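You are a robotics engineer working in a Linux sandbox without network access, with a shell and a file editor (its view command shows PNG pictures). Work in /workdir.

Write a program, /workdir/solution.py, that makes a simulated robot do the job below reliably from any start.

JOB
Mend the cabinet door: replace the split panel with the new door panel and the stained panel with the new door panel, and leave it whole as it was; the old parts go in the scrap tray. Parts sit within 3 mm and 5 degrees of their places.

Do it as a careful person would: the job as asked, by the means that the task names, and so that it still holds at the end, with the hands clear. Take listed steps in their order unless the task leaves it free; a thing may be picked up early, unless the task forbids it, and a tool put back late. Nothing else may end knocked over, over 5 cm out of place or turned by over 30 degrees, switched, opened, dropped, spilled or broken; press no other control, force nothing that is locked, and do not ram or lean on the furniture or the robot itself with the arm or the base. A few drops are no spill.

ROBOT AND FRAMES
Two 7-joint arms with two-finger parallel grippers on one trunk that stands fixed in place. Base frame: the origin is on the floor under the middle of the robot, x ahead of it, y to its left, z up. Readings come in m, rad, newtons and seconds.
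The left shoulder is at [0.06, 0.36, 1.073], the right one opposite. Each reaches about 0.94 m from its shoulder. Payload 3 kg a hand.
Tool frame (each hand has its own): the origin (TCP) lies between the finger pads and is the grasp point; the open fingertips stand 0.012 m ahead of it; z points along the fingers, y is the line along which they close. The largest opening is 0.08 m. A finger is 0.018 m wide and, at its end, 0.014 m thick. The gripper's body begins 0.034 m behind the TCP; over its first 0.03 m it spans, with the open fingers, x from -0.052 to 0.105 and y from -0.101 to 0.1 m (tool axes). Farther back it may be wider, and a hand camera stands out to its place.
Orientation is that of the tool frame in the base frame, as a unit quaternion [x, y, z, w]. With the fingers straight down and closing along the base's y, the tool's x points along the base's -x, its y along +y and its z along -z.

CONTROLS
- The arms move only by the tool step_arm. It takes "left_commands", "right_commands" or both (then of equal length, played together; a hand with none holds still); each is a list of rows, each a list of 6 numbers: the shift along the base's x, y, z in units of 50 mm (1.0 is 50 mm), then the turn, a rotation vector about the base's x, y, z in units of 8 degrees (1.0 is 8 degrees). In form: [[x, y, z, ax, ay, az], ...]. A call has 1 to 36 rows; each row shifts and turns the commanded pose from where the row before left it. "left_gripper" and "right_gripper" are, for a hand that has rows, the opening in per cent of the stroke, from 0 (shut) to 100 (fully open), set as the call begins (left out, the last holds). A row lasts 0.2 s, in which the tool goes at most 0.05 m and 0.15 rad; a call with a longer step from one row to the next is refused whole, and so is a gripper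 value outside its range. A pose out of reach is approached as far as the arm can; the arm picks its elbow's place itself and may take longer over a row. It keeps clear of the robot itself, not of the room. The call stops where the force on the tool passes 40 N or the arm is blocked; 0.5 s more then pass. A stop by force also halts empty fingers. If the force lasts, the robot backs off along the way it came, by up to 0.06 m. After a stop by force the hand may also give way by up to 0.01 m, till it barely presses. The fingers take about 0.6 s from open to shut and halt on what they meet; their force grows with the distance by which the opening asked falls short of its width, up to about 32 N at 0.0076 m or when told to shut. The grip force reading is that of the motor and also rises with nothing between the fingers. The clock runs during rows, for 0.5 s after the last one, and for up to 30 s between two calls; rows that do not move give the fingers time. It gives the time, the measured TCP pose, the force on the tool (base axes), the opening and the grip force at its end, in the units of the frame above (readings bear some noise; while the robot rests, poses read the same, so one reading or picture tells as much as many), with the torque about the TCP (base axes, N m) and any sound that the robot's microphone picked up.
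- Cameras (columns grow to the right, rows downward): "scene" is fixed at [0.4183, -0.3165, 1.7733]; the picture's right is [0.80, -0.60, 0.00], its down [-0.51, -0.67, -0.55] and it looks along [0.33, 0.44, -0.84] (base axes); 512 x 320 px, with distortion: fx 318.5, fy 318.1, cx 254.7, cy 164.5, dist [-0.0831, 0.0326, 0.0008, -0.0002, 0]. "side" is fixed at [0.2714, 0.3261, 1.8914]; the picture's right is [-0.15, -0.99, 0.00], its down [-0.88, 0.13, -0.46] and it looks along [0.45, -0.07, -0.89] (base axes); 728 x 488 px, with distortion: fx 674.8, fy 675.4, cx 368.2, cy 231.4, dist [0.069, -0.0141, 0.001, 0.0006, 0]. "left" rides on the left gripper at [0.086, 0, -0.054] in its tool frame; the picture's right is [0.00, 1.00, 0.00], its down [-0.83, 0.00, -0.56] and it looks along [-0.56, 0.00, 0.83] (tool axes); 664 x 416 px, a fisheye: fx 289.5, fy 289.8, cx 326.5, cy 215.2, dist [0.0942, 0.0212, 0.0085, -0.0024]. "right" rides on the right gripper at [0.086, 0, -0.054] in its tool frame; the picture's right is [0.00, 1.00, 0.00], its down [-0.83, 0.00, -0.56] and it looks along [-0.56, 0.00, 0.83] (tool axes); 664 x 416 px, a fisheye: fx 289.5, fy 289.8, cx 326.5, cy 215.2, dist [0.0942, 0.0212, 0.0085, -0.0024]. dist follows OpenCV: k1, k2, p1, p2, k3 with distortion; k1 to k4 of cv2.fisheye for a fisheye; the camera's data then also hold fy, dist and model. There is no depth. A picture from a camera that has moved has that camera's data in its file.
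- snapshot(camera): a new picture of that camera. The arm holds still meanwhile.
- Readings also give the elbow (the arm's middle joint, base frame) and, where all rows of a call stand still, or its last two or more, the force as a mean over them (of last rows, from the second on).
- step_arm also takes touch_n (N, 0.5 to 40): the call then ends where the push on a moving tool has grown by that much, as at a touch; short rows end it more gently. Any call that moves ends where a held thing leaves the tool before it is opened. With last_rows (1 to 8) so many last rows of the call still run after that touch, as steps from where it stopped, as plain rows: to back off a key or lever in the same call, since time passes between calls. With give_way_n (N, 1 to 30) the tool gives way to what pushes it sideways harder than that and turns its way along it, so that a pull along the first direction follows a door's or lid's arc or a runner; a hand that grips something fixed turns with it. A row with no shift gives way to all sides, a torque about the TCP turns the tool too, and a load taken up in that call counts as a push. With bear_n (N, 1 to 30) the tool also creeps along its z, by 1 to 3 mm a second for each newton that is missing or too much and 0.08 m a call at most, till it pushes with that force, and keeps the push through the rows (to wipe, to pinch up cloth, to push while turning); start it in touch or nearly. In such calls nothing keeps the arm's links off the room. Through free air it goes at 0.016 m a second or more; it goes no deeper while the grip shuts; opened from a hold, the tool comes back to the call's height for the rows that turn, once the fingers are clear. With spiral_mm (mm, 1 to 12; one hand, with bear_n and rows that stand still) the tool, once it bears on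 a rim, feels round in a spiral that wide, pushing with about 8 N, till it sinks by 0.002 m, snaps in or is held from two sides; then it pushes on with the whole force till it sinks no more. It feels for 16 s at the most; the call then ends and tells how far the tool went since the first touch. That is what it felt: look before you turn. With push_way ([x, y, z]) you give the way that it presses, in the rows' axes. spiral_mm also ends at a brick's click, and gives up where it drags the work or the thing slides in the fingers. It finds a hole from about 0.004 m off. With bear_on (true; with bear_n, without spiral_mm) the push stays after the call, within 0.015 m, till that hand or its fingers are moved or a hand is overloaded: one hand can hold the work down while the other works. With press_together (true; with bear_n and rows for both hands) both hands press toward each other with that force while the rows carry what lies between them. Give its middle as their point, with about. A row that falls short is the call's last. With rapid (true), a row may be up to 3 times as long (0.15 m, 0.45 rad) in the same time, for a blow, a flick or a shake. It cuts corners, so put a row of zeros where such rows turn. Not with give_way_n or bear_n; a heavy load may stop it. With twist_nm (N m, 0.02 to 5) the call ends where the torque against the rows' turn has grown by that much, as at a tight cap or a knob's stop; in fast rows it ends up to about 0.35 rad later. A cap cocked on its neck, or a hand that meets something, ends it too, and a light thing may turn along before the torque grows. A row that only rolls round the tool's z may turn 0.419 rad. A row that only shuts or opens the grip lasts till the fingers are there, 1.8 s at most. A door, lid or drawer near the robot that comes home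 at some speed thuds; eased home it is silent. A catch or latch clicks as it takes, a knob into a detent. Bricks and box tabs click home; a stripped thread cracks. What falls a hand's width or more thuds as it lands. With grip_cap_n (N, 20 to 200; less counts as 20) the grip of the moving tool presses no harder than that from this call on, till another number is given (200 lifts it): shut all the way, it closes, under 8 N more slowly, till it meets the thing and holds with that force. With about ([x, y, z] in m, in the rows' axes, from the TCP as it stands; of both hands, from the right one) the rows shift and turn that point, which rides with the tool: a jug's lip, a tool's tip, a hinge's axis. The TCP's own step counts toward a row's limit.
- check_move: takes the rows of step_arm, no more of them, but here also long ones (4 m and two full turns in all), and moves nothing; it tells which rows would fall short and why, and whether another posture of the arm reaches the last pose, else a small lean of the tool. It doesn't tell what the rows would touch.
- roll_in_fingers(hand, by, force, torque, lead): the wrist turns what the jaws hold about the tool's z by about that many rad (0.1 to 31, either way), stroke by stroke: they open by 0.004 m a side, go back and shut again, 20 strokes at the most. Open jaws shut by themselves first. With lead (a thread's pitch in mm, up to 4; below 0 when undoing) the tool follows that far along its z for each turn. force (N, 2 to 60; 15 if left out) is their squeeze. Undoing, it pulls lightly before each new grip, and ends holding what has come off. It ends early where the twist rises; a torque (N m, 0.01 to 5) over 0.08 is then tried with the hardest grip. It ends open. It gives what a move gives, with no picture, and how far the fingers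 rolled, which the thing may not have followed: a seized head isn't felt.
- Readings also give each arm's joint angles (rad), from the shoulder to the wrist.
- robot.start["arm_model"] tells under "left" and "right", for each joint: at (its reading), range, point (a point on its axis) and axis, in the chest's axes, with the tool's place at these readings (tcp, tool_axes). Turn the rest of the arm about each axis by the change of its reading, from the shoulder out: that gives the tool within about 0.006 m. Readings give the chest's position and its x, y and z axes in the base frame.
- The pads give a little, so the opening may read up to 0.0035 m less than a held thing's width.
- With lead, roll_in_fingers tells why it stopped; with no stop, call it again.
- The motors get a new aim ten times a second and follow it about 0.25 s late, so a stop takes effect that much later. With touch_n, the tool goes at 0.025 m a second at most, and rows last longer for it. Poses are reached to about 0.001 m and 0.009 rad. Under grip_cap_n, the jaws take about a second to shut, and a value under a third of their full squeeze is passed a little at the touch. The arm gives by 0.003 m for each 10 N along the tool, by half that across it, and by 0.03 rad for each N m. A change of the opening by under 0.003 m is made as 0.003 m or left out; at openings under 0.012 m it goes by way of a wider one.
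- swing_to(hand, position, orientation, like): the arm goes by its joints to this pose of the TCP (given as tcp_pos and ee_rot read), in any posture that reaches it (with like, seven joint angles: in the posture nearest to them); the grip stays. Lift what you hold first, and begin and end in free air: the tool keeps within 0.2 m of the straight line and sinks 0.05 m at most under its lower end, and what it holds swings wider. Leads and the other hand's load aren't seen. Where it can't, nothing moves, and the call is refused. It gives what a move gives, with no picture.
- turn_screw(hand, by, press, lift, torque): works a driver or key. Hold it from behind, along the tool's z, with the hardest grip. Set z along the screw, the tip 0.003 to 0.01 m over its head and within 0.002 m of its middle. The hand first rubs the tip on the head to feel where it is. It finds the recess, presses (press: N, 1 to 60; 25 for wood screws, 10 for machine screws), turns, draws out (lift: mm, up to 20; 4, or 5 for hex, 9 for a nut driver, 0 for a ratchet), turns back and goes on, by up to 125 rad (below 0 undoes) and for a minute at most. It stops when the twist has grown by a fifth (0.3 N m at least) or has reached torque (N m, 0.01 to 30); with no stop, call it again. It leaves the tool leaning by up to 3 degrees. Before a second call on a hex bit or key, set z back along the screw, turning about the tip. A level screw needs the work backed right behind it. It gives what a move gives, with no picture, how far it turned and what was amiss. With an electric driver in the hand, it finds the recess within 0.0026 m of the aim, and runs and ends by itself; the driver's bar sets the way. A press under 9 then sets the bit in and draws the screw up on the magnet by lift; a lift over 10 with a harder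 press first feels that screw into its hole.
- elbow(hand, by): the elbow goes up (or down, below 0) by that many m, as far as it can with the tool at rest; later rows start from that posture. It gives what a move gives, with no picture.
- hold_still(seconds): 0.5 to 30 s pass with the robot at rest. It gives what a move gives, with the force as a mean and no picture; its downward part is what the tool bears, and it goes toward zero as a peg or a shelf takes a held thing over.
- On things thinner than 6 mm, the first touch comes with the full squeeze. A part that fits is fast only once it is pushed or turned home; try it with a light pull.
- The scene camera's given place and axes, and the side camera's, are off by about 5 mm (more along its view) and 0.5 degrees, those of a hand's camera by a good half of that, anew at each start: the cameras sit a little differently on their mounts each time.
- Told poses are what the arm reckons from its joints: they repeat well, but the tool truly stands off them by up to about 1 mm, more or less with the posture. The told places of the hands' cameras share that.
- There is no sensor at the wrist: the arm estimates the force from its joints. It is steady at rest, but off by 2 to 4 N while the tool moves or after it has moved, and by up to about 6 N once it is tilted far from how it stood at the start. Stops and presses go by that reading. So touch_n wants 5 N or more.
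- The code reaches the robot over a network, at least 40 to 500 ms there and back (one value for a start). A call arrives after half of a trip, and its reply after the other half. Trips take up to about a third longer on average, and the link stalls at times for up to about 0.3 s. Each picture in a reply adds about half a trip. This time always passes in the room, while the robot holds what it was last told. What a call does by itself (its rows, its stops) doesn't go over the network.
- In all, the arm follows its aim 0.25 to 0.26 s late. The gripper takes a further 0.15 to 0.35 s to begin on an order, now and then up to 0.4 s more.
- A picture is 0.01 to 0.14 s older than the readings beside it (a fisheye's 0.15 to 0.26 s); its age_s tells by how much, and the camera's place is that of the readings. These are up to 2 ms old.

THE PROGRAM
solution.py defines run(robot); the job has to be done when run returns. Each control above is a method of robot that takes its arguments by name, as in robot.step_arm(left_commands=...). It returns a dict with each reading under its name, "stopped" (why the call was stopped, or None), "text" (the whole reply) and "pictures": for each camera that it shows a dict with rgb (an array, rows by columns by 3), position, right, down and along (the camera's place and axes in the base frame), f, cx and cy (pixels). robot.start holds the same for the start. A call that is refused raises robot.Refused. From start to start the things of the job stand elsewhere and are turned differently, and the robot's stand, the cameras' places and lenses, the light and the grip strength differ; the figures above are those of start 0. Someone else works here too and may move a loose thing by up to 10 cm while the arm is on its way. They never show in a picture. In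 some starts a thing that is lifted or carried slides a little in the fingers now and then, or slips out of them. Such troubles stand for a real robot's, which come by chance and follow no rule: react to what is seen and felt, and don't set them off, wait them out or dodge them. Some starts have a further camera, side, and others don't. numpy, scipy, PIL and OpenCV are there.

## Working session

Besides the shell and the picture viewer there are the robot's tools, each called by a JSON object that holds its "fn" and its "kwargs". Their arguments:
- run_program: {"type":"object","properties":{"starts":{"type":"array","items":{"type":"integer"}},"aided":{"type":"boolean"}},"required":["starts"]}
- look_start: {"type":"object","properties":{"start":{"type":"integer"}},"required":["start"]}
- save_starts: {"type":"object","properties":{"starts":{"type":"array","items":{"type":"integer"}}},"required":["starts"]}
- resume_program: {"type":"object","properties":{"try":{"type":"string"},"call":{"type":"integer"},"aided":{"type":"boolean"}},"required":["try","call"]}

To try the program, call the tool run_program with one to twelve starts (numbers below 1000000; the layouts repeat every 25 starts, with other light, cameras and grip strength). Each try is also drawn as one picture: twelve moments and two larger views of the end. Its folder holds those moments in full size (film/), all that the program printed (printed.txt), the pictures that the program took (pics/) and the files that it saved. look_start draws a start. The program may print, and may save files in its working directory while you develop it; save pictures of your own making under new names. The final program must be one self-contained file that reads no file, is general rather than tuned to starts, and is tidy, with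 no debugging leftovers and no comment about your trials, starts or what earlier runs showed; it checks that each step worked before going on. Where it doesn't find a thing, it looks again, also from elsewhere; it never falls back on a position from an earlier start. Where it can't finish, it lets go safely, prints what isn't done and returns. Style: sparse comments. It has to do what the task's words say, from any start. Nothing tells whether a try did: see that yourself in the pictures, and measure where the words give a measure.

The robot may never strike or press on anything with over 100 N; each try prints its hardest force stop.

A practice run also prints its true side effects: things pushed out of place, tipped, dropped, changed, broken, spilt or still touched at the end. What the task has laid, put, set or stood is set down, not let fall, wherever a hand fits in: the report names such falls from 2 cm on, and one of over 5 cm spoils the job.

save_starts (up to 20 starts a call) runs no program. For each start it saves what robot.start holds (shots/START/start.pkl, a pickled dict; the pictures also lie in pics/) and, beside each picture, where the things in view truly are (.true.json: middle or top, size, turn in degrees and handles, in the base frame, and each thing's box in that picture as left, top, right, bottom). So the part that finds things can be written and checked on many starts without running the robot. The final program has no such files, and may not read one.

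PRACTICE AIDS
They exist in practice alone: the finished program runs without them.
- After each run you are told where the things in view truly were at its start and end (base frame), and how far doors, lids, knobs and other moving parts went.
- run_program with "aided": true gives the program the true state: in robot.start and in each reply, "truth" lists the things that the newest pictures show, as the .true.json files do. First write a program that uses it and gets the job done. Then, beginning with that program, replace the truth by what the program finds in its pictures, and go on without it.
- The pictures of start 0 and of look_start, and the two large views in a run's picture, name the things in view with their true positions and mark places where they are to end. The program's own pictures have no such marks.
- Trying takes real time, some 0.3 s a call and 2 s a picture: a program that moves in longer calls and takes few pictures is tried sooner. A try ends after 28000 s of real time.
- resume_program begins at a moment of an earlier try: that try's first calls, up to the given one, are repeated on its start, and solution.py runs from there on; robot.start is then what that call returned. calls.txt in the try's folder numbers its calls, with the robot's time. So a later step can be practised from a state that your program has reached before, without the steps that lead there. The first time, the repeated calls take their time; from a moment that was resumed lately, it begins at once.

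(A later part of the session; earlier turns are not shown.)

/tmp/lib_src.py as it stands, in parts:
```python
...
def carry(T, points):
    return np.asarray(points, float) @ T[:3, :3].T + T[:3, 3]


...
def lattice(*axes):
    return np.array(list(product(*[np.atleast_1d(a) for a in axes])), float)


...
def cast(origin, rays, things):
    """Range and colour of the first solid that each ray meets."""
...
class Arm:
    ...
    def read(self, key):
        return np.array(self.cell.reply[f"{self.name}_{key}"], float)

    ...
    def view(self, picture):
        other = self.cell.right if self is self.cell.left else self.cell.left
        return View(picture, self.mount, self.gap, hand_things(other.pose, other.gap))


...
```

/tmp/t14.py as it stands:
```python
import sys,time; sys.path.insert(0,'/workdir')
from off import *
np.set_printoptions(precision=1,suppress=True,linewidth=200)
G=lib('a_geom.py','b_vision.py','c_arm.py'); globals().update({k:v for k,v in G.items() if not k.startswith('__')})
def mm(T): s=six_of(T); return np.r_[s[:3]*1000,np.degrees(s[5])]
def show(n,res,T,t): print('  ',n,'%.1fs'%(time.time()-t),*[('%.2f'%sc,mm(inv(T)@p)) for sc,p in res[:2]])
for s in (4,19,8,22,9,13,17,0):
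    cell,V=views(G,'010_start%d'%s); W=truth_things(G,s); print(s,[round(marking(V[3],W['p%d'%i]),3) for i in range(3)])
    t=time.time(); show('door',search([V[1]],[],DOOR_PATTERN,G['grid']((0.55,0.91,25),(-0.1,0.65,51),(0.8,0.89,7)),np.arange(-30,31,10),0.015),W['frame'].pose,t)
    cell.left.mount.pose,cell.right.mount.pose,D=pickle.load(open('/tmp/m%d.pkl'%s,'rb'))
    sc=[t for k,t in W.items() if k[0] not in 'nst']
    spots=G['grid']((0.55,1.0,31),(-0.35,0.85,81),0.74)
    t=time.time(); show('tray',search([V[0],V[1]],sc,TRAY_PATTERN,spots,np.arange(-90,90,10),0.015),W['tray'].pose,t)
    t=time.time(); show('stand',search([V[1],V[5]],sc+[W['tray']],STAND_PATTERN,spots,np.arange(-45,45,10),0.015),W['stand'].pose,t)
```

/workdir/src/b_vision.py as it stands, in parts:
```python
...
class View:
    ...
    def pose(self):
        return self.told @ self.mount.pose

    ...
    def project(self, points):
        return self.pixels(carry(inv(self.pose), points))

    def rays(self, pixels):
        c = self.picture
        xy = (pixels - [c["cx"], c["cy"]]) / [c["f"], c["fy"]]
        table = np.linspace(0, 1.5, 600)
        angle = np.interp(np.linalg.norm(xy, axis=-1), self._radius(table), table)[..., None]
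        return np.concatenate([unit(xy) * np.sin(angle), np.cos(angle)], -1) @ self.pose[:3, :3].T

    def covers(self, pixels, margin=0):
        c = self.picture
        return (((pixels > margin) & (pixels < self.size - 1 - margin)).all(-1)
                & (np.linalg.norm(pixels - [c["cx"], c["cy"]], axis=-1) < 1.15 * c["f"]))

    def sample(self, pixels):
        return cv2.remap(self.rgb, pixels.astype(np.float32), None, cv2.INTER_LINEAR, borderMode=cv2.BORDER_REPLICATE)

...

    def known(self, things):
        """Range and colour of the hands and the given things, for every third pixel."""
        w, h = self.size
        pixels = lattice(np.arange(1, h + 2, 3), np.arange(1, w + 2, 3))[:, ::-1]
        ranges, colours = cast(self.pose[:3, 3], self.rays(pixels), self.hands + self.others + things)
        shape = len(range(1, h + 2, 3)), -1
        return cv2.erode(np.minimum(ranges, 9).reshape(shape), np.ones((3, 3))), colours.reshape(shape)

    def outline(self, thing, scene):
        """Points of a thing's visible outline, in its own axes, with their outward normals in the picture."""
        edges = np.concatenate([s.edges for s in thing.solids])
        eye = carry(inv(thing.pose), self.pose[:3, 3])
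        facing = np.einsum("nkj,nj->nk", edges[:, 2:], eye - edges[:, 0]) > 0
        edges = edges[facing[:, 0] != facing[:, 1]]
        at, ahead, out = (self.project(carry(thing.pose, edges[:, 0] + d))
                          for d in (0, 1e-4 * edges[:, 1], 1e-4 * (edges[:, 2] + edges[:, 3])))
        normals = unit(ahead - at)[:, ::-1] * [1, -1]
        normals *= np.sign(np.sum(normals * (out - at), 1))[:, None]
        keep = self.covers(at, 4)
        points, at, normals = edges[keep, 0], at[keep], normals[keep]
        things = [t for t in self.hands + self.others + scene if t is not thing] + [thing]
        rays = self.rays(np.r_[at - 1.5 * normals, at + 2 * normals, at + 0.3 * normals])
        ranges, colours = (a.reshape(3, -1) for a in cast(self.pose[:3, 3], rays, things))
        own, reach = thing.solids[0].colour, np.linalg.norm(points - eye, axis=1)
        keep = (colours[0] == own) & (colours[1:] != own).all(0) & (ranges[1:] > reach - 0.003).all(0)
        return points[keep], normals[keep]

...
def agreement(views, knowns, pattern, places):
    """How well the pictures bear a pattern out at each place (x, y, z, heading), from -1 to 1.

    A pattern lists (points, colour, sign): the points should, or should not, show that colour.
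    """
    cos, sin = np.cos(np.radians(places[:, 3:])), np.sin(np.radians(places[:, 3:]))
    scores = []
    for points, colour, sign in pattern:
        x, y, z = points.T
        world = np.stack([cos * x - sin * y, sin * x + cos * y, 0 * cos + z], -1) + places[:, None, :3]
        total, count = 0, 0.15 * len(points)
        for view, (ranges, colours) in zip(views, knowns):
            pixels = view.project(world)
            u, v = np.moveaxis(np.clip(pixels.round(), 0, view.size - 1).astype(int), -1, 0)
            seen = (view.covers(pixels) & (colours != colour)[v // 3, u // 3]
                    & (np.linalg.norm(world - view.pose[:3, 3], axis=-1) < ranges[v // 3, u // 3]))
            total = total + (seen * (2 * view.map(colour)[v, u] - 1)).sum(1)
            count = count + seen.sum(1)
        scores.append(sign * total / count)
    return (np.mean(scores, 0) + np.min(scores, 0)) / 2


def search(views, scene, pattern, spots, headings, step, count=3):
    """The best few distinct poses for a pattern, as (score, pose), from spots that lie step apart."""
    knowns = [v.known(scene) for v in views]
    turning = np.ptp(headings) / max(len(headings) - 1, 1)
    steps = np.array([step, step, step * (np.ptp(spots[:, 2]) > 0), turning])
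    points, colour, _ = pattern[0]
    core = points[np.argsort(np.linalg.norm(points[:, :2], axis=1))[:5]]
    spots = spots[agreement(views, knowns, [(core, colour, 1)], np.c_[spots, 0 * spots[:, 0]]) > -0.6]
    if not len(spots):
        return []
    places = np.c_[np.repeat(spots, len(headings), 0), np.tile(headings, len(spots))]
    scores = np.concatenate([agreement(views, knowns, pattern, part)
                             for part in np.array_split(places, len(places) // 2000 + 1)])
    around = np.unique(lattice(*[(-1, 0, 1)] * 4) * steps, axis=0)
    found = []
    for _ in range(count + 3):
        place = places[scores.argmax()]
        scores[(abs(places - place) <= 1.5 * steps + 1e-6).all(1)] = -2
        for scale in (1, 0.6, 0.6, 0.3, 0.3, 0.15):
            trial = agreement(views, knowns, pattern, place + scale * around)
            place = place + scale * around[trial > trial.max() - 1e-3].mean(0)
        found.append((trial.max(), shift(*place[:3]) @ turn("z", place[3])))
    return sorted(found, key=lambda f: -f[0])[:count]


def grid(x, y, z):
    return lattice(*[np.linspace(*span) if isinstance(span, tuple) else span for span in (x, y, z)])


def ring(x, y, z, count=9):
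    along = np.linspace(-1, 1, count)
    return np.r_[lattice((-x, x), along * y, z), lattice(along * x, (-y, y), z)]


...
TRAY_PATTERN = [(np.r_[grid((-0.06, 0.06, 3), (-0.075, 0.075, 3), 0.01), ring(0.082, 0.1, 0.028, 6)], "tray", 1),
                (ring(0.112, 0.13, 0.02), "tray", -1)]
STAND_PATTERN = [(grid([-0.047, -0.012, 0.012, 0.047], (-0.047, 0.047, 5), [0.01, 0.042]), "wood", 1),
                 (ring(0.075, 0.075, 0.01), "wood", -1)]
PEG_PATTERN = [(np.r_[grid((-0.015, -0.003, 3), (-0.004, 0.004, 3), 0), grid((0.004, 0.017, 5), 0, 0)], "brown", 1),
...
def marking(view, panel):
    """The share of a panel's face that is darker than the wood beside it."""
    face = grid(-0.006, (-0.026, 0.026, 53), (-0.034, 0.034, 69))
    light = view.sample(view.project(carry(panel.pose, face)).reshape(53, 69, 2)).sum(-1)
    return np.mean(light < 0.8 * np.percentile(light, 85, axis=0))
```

View /workdir/v/a.png

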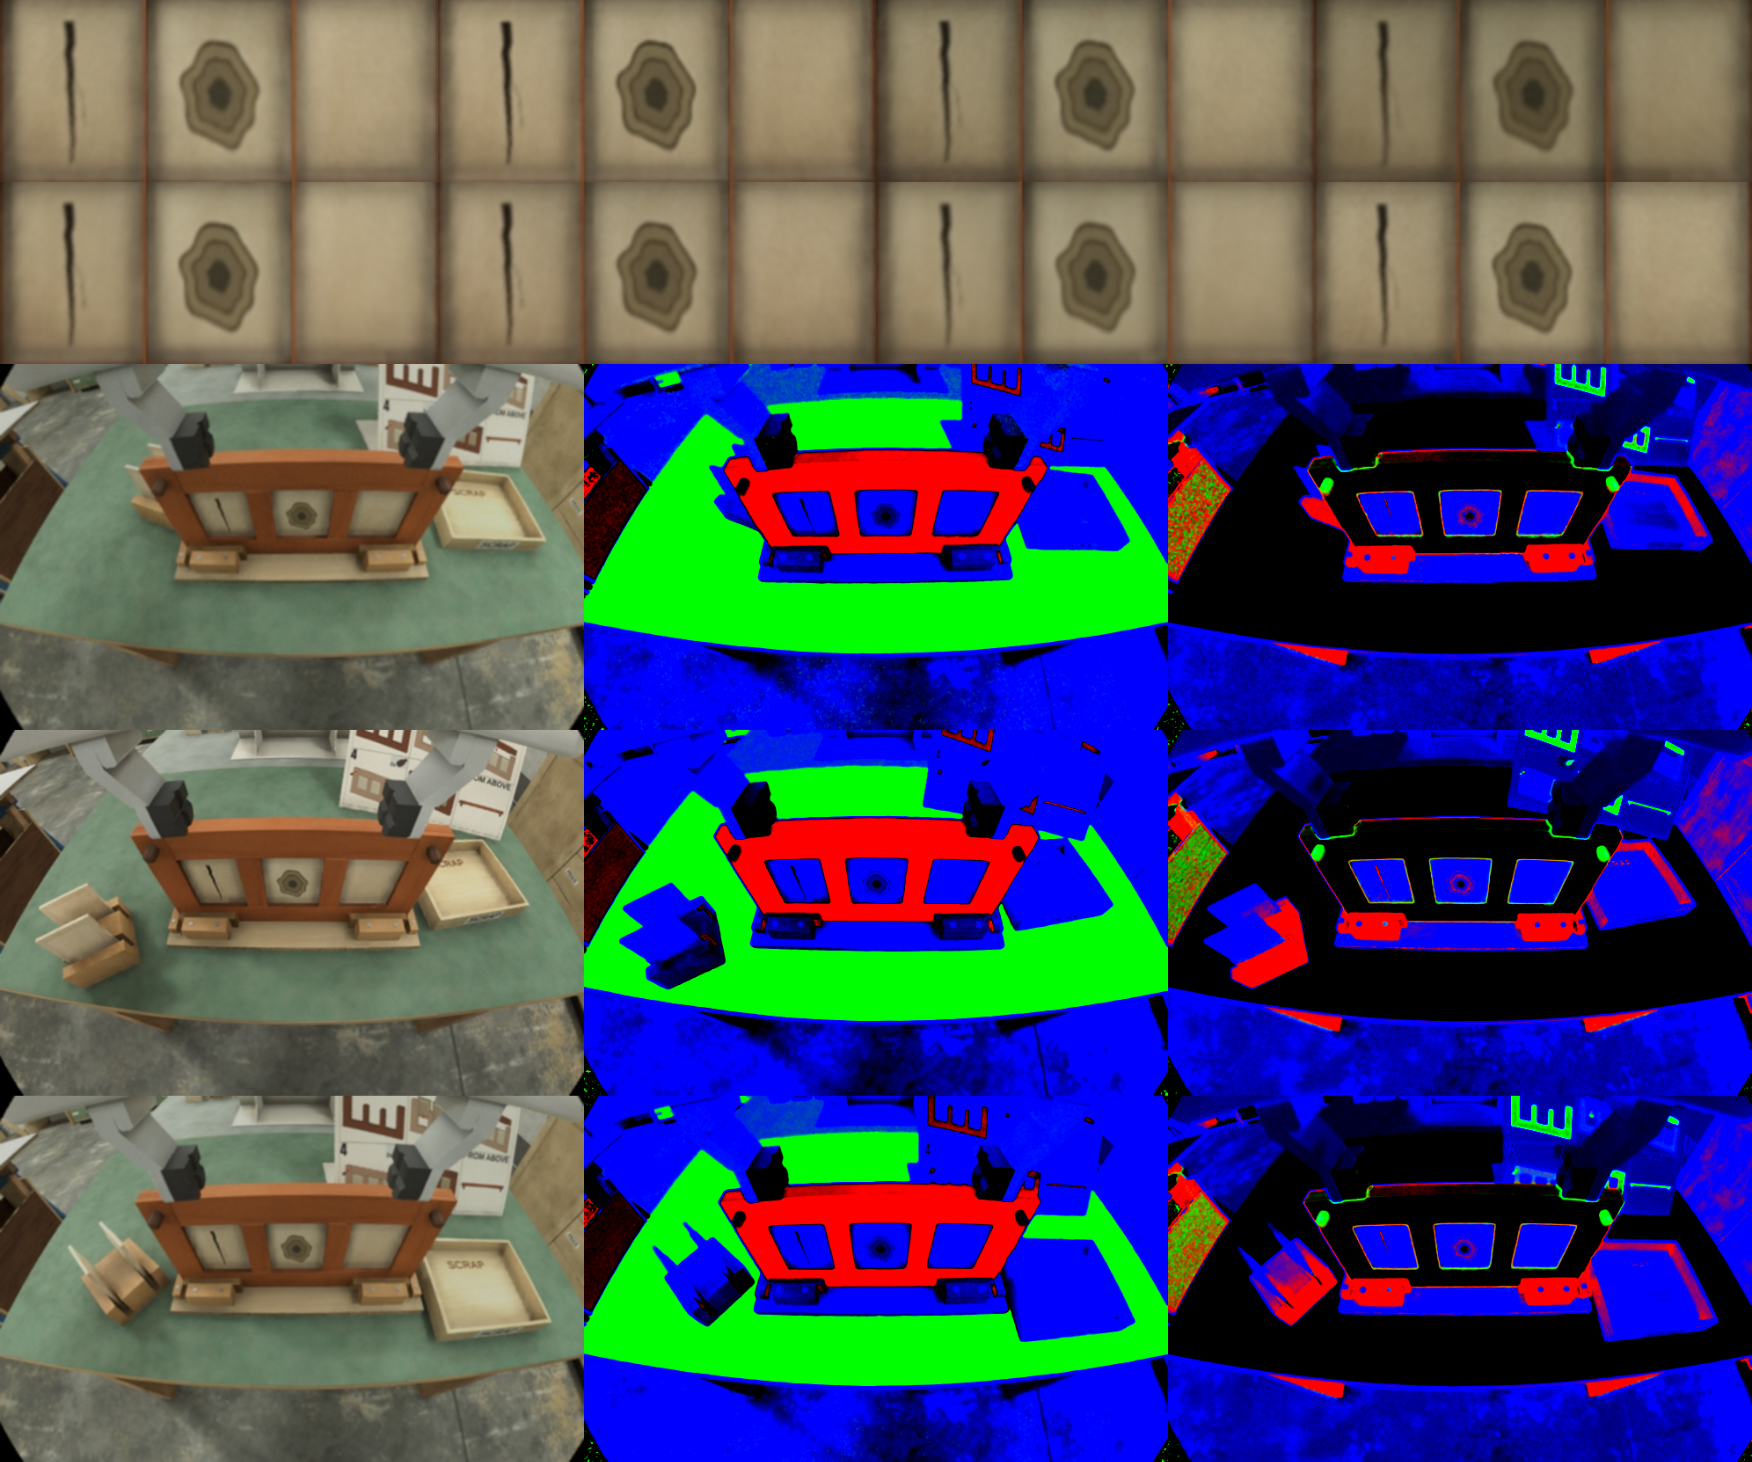

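```bash
cd /workdir && python3 - <<'E'
p='/workdir/src/b_vision.py'; s=open(p).read()
s=s.replace('''(ring(0.112, 0.13, 0.02), "tray", -1)]''','''(ring(0.112, 0.13, 0.02), "bench", 1)]''')
s=s.replace('''(ring(0.075, 0.075, 0.01), "wood", -1)]''','''(np.r_[ring(0.075, 0.075, 0.01), ring(0.1, 0.1, 0.01, 5)], "bench", 1)]''')
s=s.replace('''    face = grid(-0.006, (-0.026, 0.026, 53), (-0.034, 0.034, 69))
    light = view.sample(view.project(carry(panel.pose, face)).reshape(53, 69, 2)).sum(-1)
    return np.mean(light < 0.8 * np.percentile(light, 85, axis=0))
''','''    face = grid(-0.006, (-0.028, 0.028, 57), (-0.036, 0.036, 73))
    light = view.sample(view.project(carry(panel.pose, face)).reshape(57, 73, 2)).sum(-1)
    beside = np.minimum(np.maximum.accumulate(light), np.maximum.accumulate(light[::-1])[::-1])
    return np.mean(light < 0.85 * beside)
''')
s=s.replace("def grid(x, y, z)","def mesh(x, y, z)").replace("grid(","mesh(")
open(p,'w').write(s)
s=open('/tmp/t14.py').read().replace("G['grid']","mesh").replace("round(marking(V[3],W['p%d'%i]),3)","float(round(marking(V[3],W['p%d'%i]),3))"); open('/tmp/t14.py','w').write(s)
E
python3 /tmp/t14.py | grep -v door
```

```text
4 [0.074, 0.371, 0.0]
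   tray 0.6s ('0.75', array([ 56.3, 341.5,   0. , -96.5])) ('0.73', array([ 33.1, 327. ,   0. ,  -9.5]))
   stand 0.4s ('0.75', array([ 300.7, -468.7,    0. ,   35.5])) ('0.73', array([ 334.5, -497.2,    0. ,   44. ]))
19 [0.077, 0.405, 0.0]
   tray 0.6s ('0.92', array([ 2.9, -6.1,  0. ,  0.5])) ('0.73', array([ -4.2, 386.1,   0. ,  12. ]))
   stand 0.4s ('0.78', array([ 159.3, -602.5,    0. ,   13. ])) ('0.71', array([ 183.5, -598.9,    0. ,   -6. ]))
8 [0.074, 0.387, 0.0]
   tray 0.6s ('0.86', array([ 1.8, -3.2,  0. , -1.5])) ('0.75', array([ 104.7,  352.5,    0. , -100. ]))
   stand 0.4s ('0.76', array([  93.7, -608.3,    0. ,   21.2])) ('0.76', array([  81.6, -608.1,    0. ,   37.5]))
22 [0.079, 0.394, 0.0]
   tray 0.5s ('0.77', array([-57.6, 381.7,   0. , -85. ])) ('0.75', array([-59.3, 451.5,   0. , -83.5]))
   stand 0.4s ('0.71', array([ 172.5, -628.7,    0. ,   11.5])) ('0.70', array([ 177.2, -628.5,    0. ,   21.5]))
9 [0.079, 0.399, 0.0]
   tray 0.6s ('0.75', array([-13. , 325.7,   0. , -11. ])) ('0.74', array([ 16.4, 344.9,   0. , -98.4]))
   stand 0.4s ('0.74', array([-251.5, -637.1,    0. ,  -19.7])) ('0.73', array([-240.5, -622.6,    0. ,  -17. ]))
13 [0.074, 0.373, 0.0]
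   tray 0.7s ('0.92', array([ 1.8, -1. ,  0. , -0.5])) ('0.68', array([ 77.2, 445.9,   0. , -83. ]))
   stand 0.4s ('0.74', array([ -51.8, -613.2,    0. ,   -2.5])) ('0.73', array([  -9.5, -617.3,    0. ,   -5.5]))
17 [0.079, 0.393, 0.0]
   tray 0.7s ('0.87', array([ 5.2, -0.8,  0. , -1. ])) ('0.76', array([ 48.7, 386.2,   0. ,   5. ]))
   stand 0.4s ('0.72', array([ 324.3, -499.7,    0. ,   37.5])) ('0.71', array([ 301.2, -457.9,    0. ,   32. ]))
0 [0.08, 0.406, 0.0]
   tray 0.6s ('0.92', array([ 4. , -4.3,  0. , -1. ])) ('0.77', array([-52.1, 385.6,   0. , -74.5]))
   stand 0.4s ('0.74', array([ 155.6, -645.5,    0. ,    3. ])) ('0.74', array([ 165.6, -608.4,    0. ,   19. ]))
```

```bash
cd /workdir && python3 - <<'E'
p='/workdir/src/b_vision.py'; s=open(p).read()
a=s.index('    def known(self'); b=s.index('    def outline(')
s=s[:a]+'''    def unexplained(self, things):
        """For every third pixel, whether it is free of the hands and the given things."""
        w, h = self.size
        pixels = lattice(np.arange(1, h + 2, 3), np.arange(1, w + 2, 3))[:, ::-1]
        ranges = cast(self.pose[:3, 3], self.rays(pixels), self.hands + self.others + things)[0]
        return cv2.erode(np.isinf(ranges).reshape(len(range(1, h + 2, 3)), -1).astype(np.uint8), np.ones((3, 3))) > 0

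'''+s[b:]
s=s.replace('''        for view, (ranges, colours) in zip(views, knowns):''','''        for view, mask in zip(views, masks):''')
s=s.replace('''            seen = (view.covers(pixels) & (colours != colour)[v // 3, u // 3]
                    & (np.linalg.norm(world - view.pose[:3, 3], axis=-1) < ranges[v // 3, u // 3]))''','''            seen = view.covers(pixels) & mask[v // 3, u // 3]''')
s=s.replace("knowns = [v.known(scene)","masks = [v.unexplained(scene)").replace("knowns","masks")
s=s.replace("np.c_[spots, 0 * spots[:, 0]]) > -0.6]","np.c_[spots, 0 * spots[:, 0]]) > -0.6]")
open(p,'w').write(s)
E
python3 /tmp/t14.py | grep -v door
```

```text
4 [0.074, 0.371, 0.0]
   tray 0.5s ('0.75', array([ 1.5, -5.3,  0. , -2.5])) ('0.74', array([-1. , -7.2,  0. , -2. ]))
   stand 0.3s ('0.77', array([9.5, 8.7, 0. , 1. ])) ('0.77', array([ 9.1,  9.3,  0. , -0.5]))
19 [0.077, 0.405, 0.0]
   tray 0.5s ('0.92', array([ 0.8, -4.9,  0. , -1. ])) ('0.92', array([ 1.6, -5.6,  0. ,  0.5]))
   stand 0.3s ('0.69', array([5.3, 3.7, 0. , 5.5])) ('0.69', array([ 5.4, -1.1,  0. ,  5. ]))
8 [0.074, 0.387, 0.0]
   tray 0.4s ('0.86', array([ 1.8, -3.2,  0. , -0.5])) ('0.86', array([ 1.8, -3.2,  0. , -1.5]))
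   stand 0.3s ('0.62', array([-6.2,  5.7,  0. , -2. ])) ('0.62', array([4.4, 7.3, 0. , 2. ]))
22 [0.079, 0.394, 0.0]
   tray 0.4s ('0.63', array([-15.5,  -8.5,   0. ,   0.5])) ('0.61', array([ 68.7, 610.5,   0. ,  31.5]))
   stand 0.3s ('0.67', array([ 1. ,  4.4,  0. , -7.5])) ('0.67', array([ 1. ,  4.4,  0. , -8.5]))
9 [0.079, 0.399, 0.0]
   tray 0.4s ('0.70', array([-2.5, -9. ,  0. , -1. ])) ('0.70', array([-3. , -6.7,  0. , -1. ]))
   stand 0.3s ('0.65', array([ 7.9, -4.8,  0. , -2. ])) ('0.64', array([ 8.2,  0.2,  0. , -0.7]))
13 [0.074, 0.373, 0.0]
   tray 0.5s ('0.92', array([ 6.3, -2.4,  0. , -0.5])) ('0.92', array([ 1.8, -1.7,  0. , -2. ]))
   stand 0.3s ('0.57', array([ 6.2,  4.3,  0. , -1.5])) ('0.57', array([ 6.2,  5.8,  0. , -3. ]))
17 [0.079, 0.393, 0.0]
   tray 0.5s ('0.89', array([ 3.7, -0.8,  0. , -2. ])) ('0.89', array([ 2.9, -3.1,  0. , -2.5]))
   stand 0.3s ('0.68', array([-3.9,  4.3,  0. ,  5. ])) ('0.68', array([-4.5,  3.8,  0. ,  5.5]))
0 [0.08, 0.406, 0.0]
   tray 0.5s ('0.92', array([ 6.2, -3.8,  0. , -0.5])) ('0.92', array([ 4. , -4.3,  0. , -1. ]))
   stand 0.3s ('0.61', array([12.6,  2. ,  0. , -4.2])) ('0.61', array([11.5, -0.7,  0. ,  0.5]))
```

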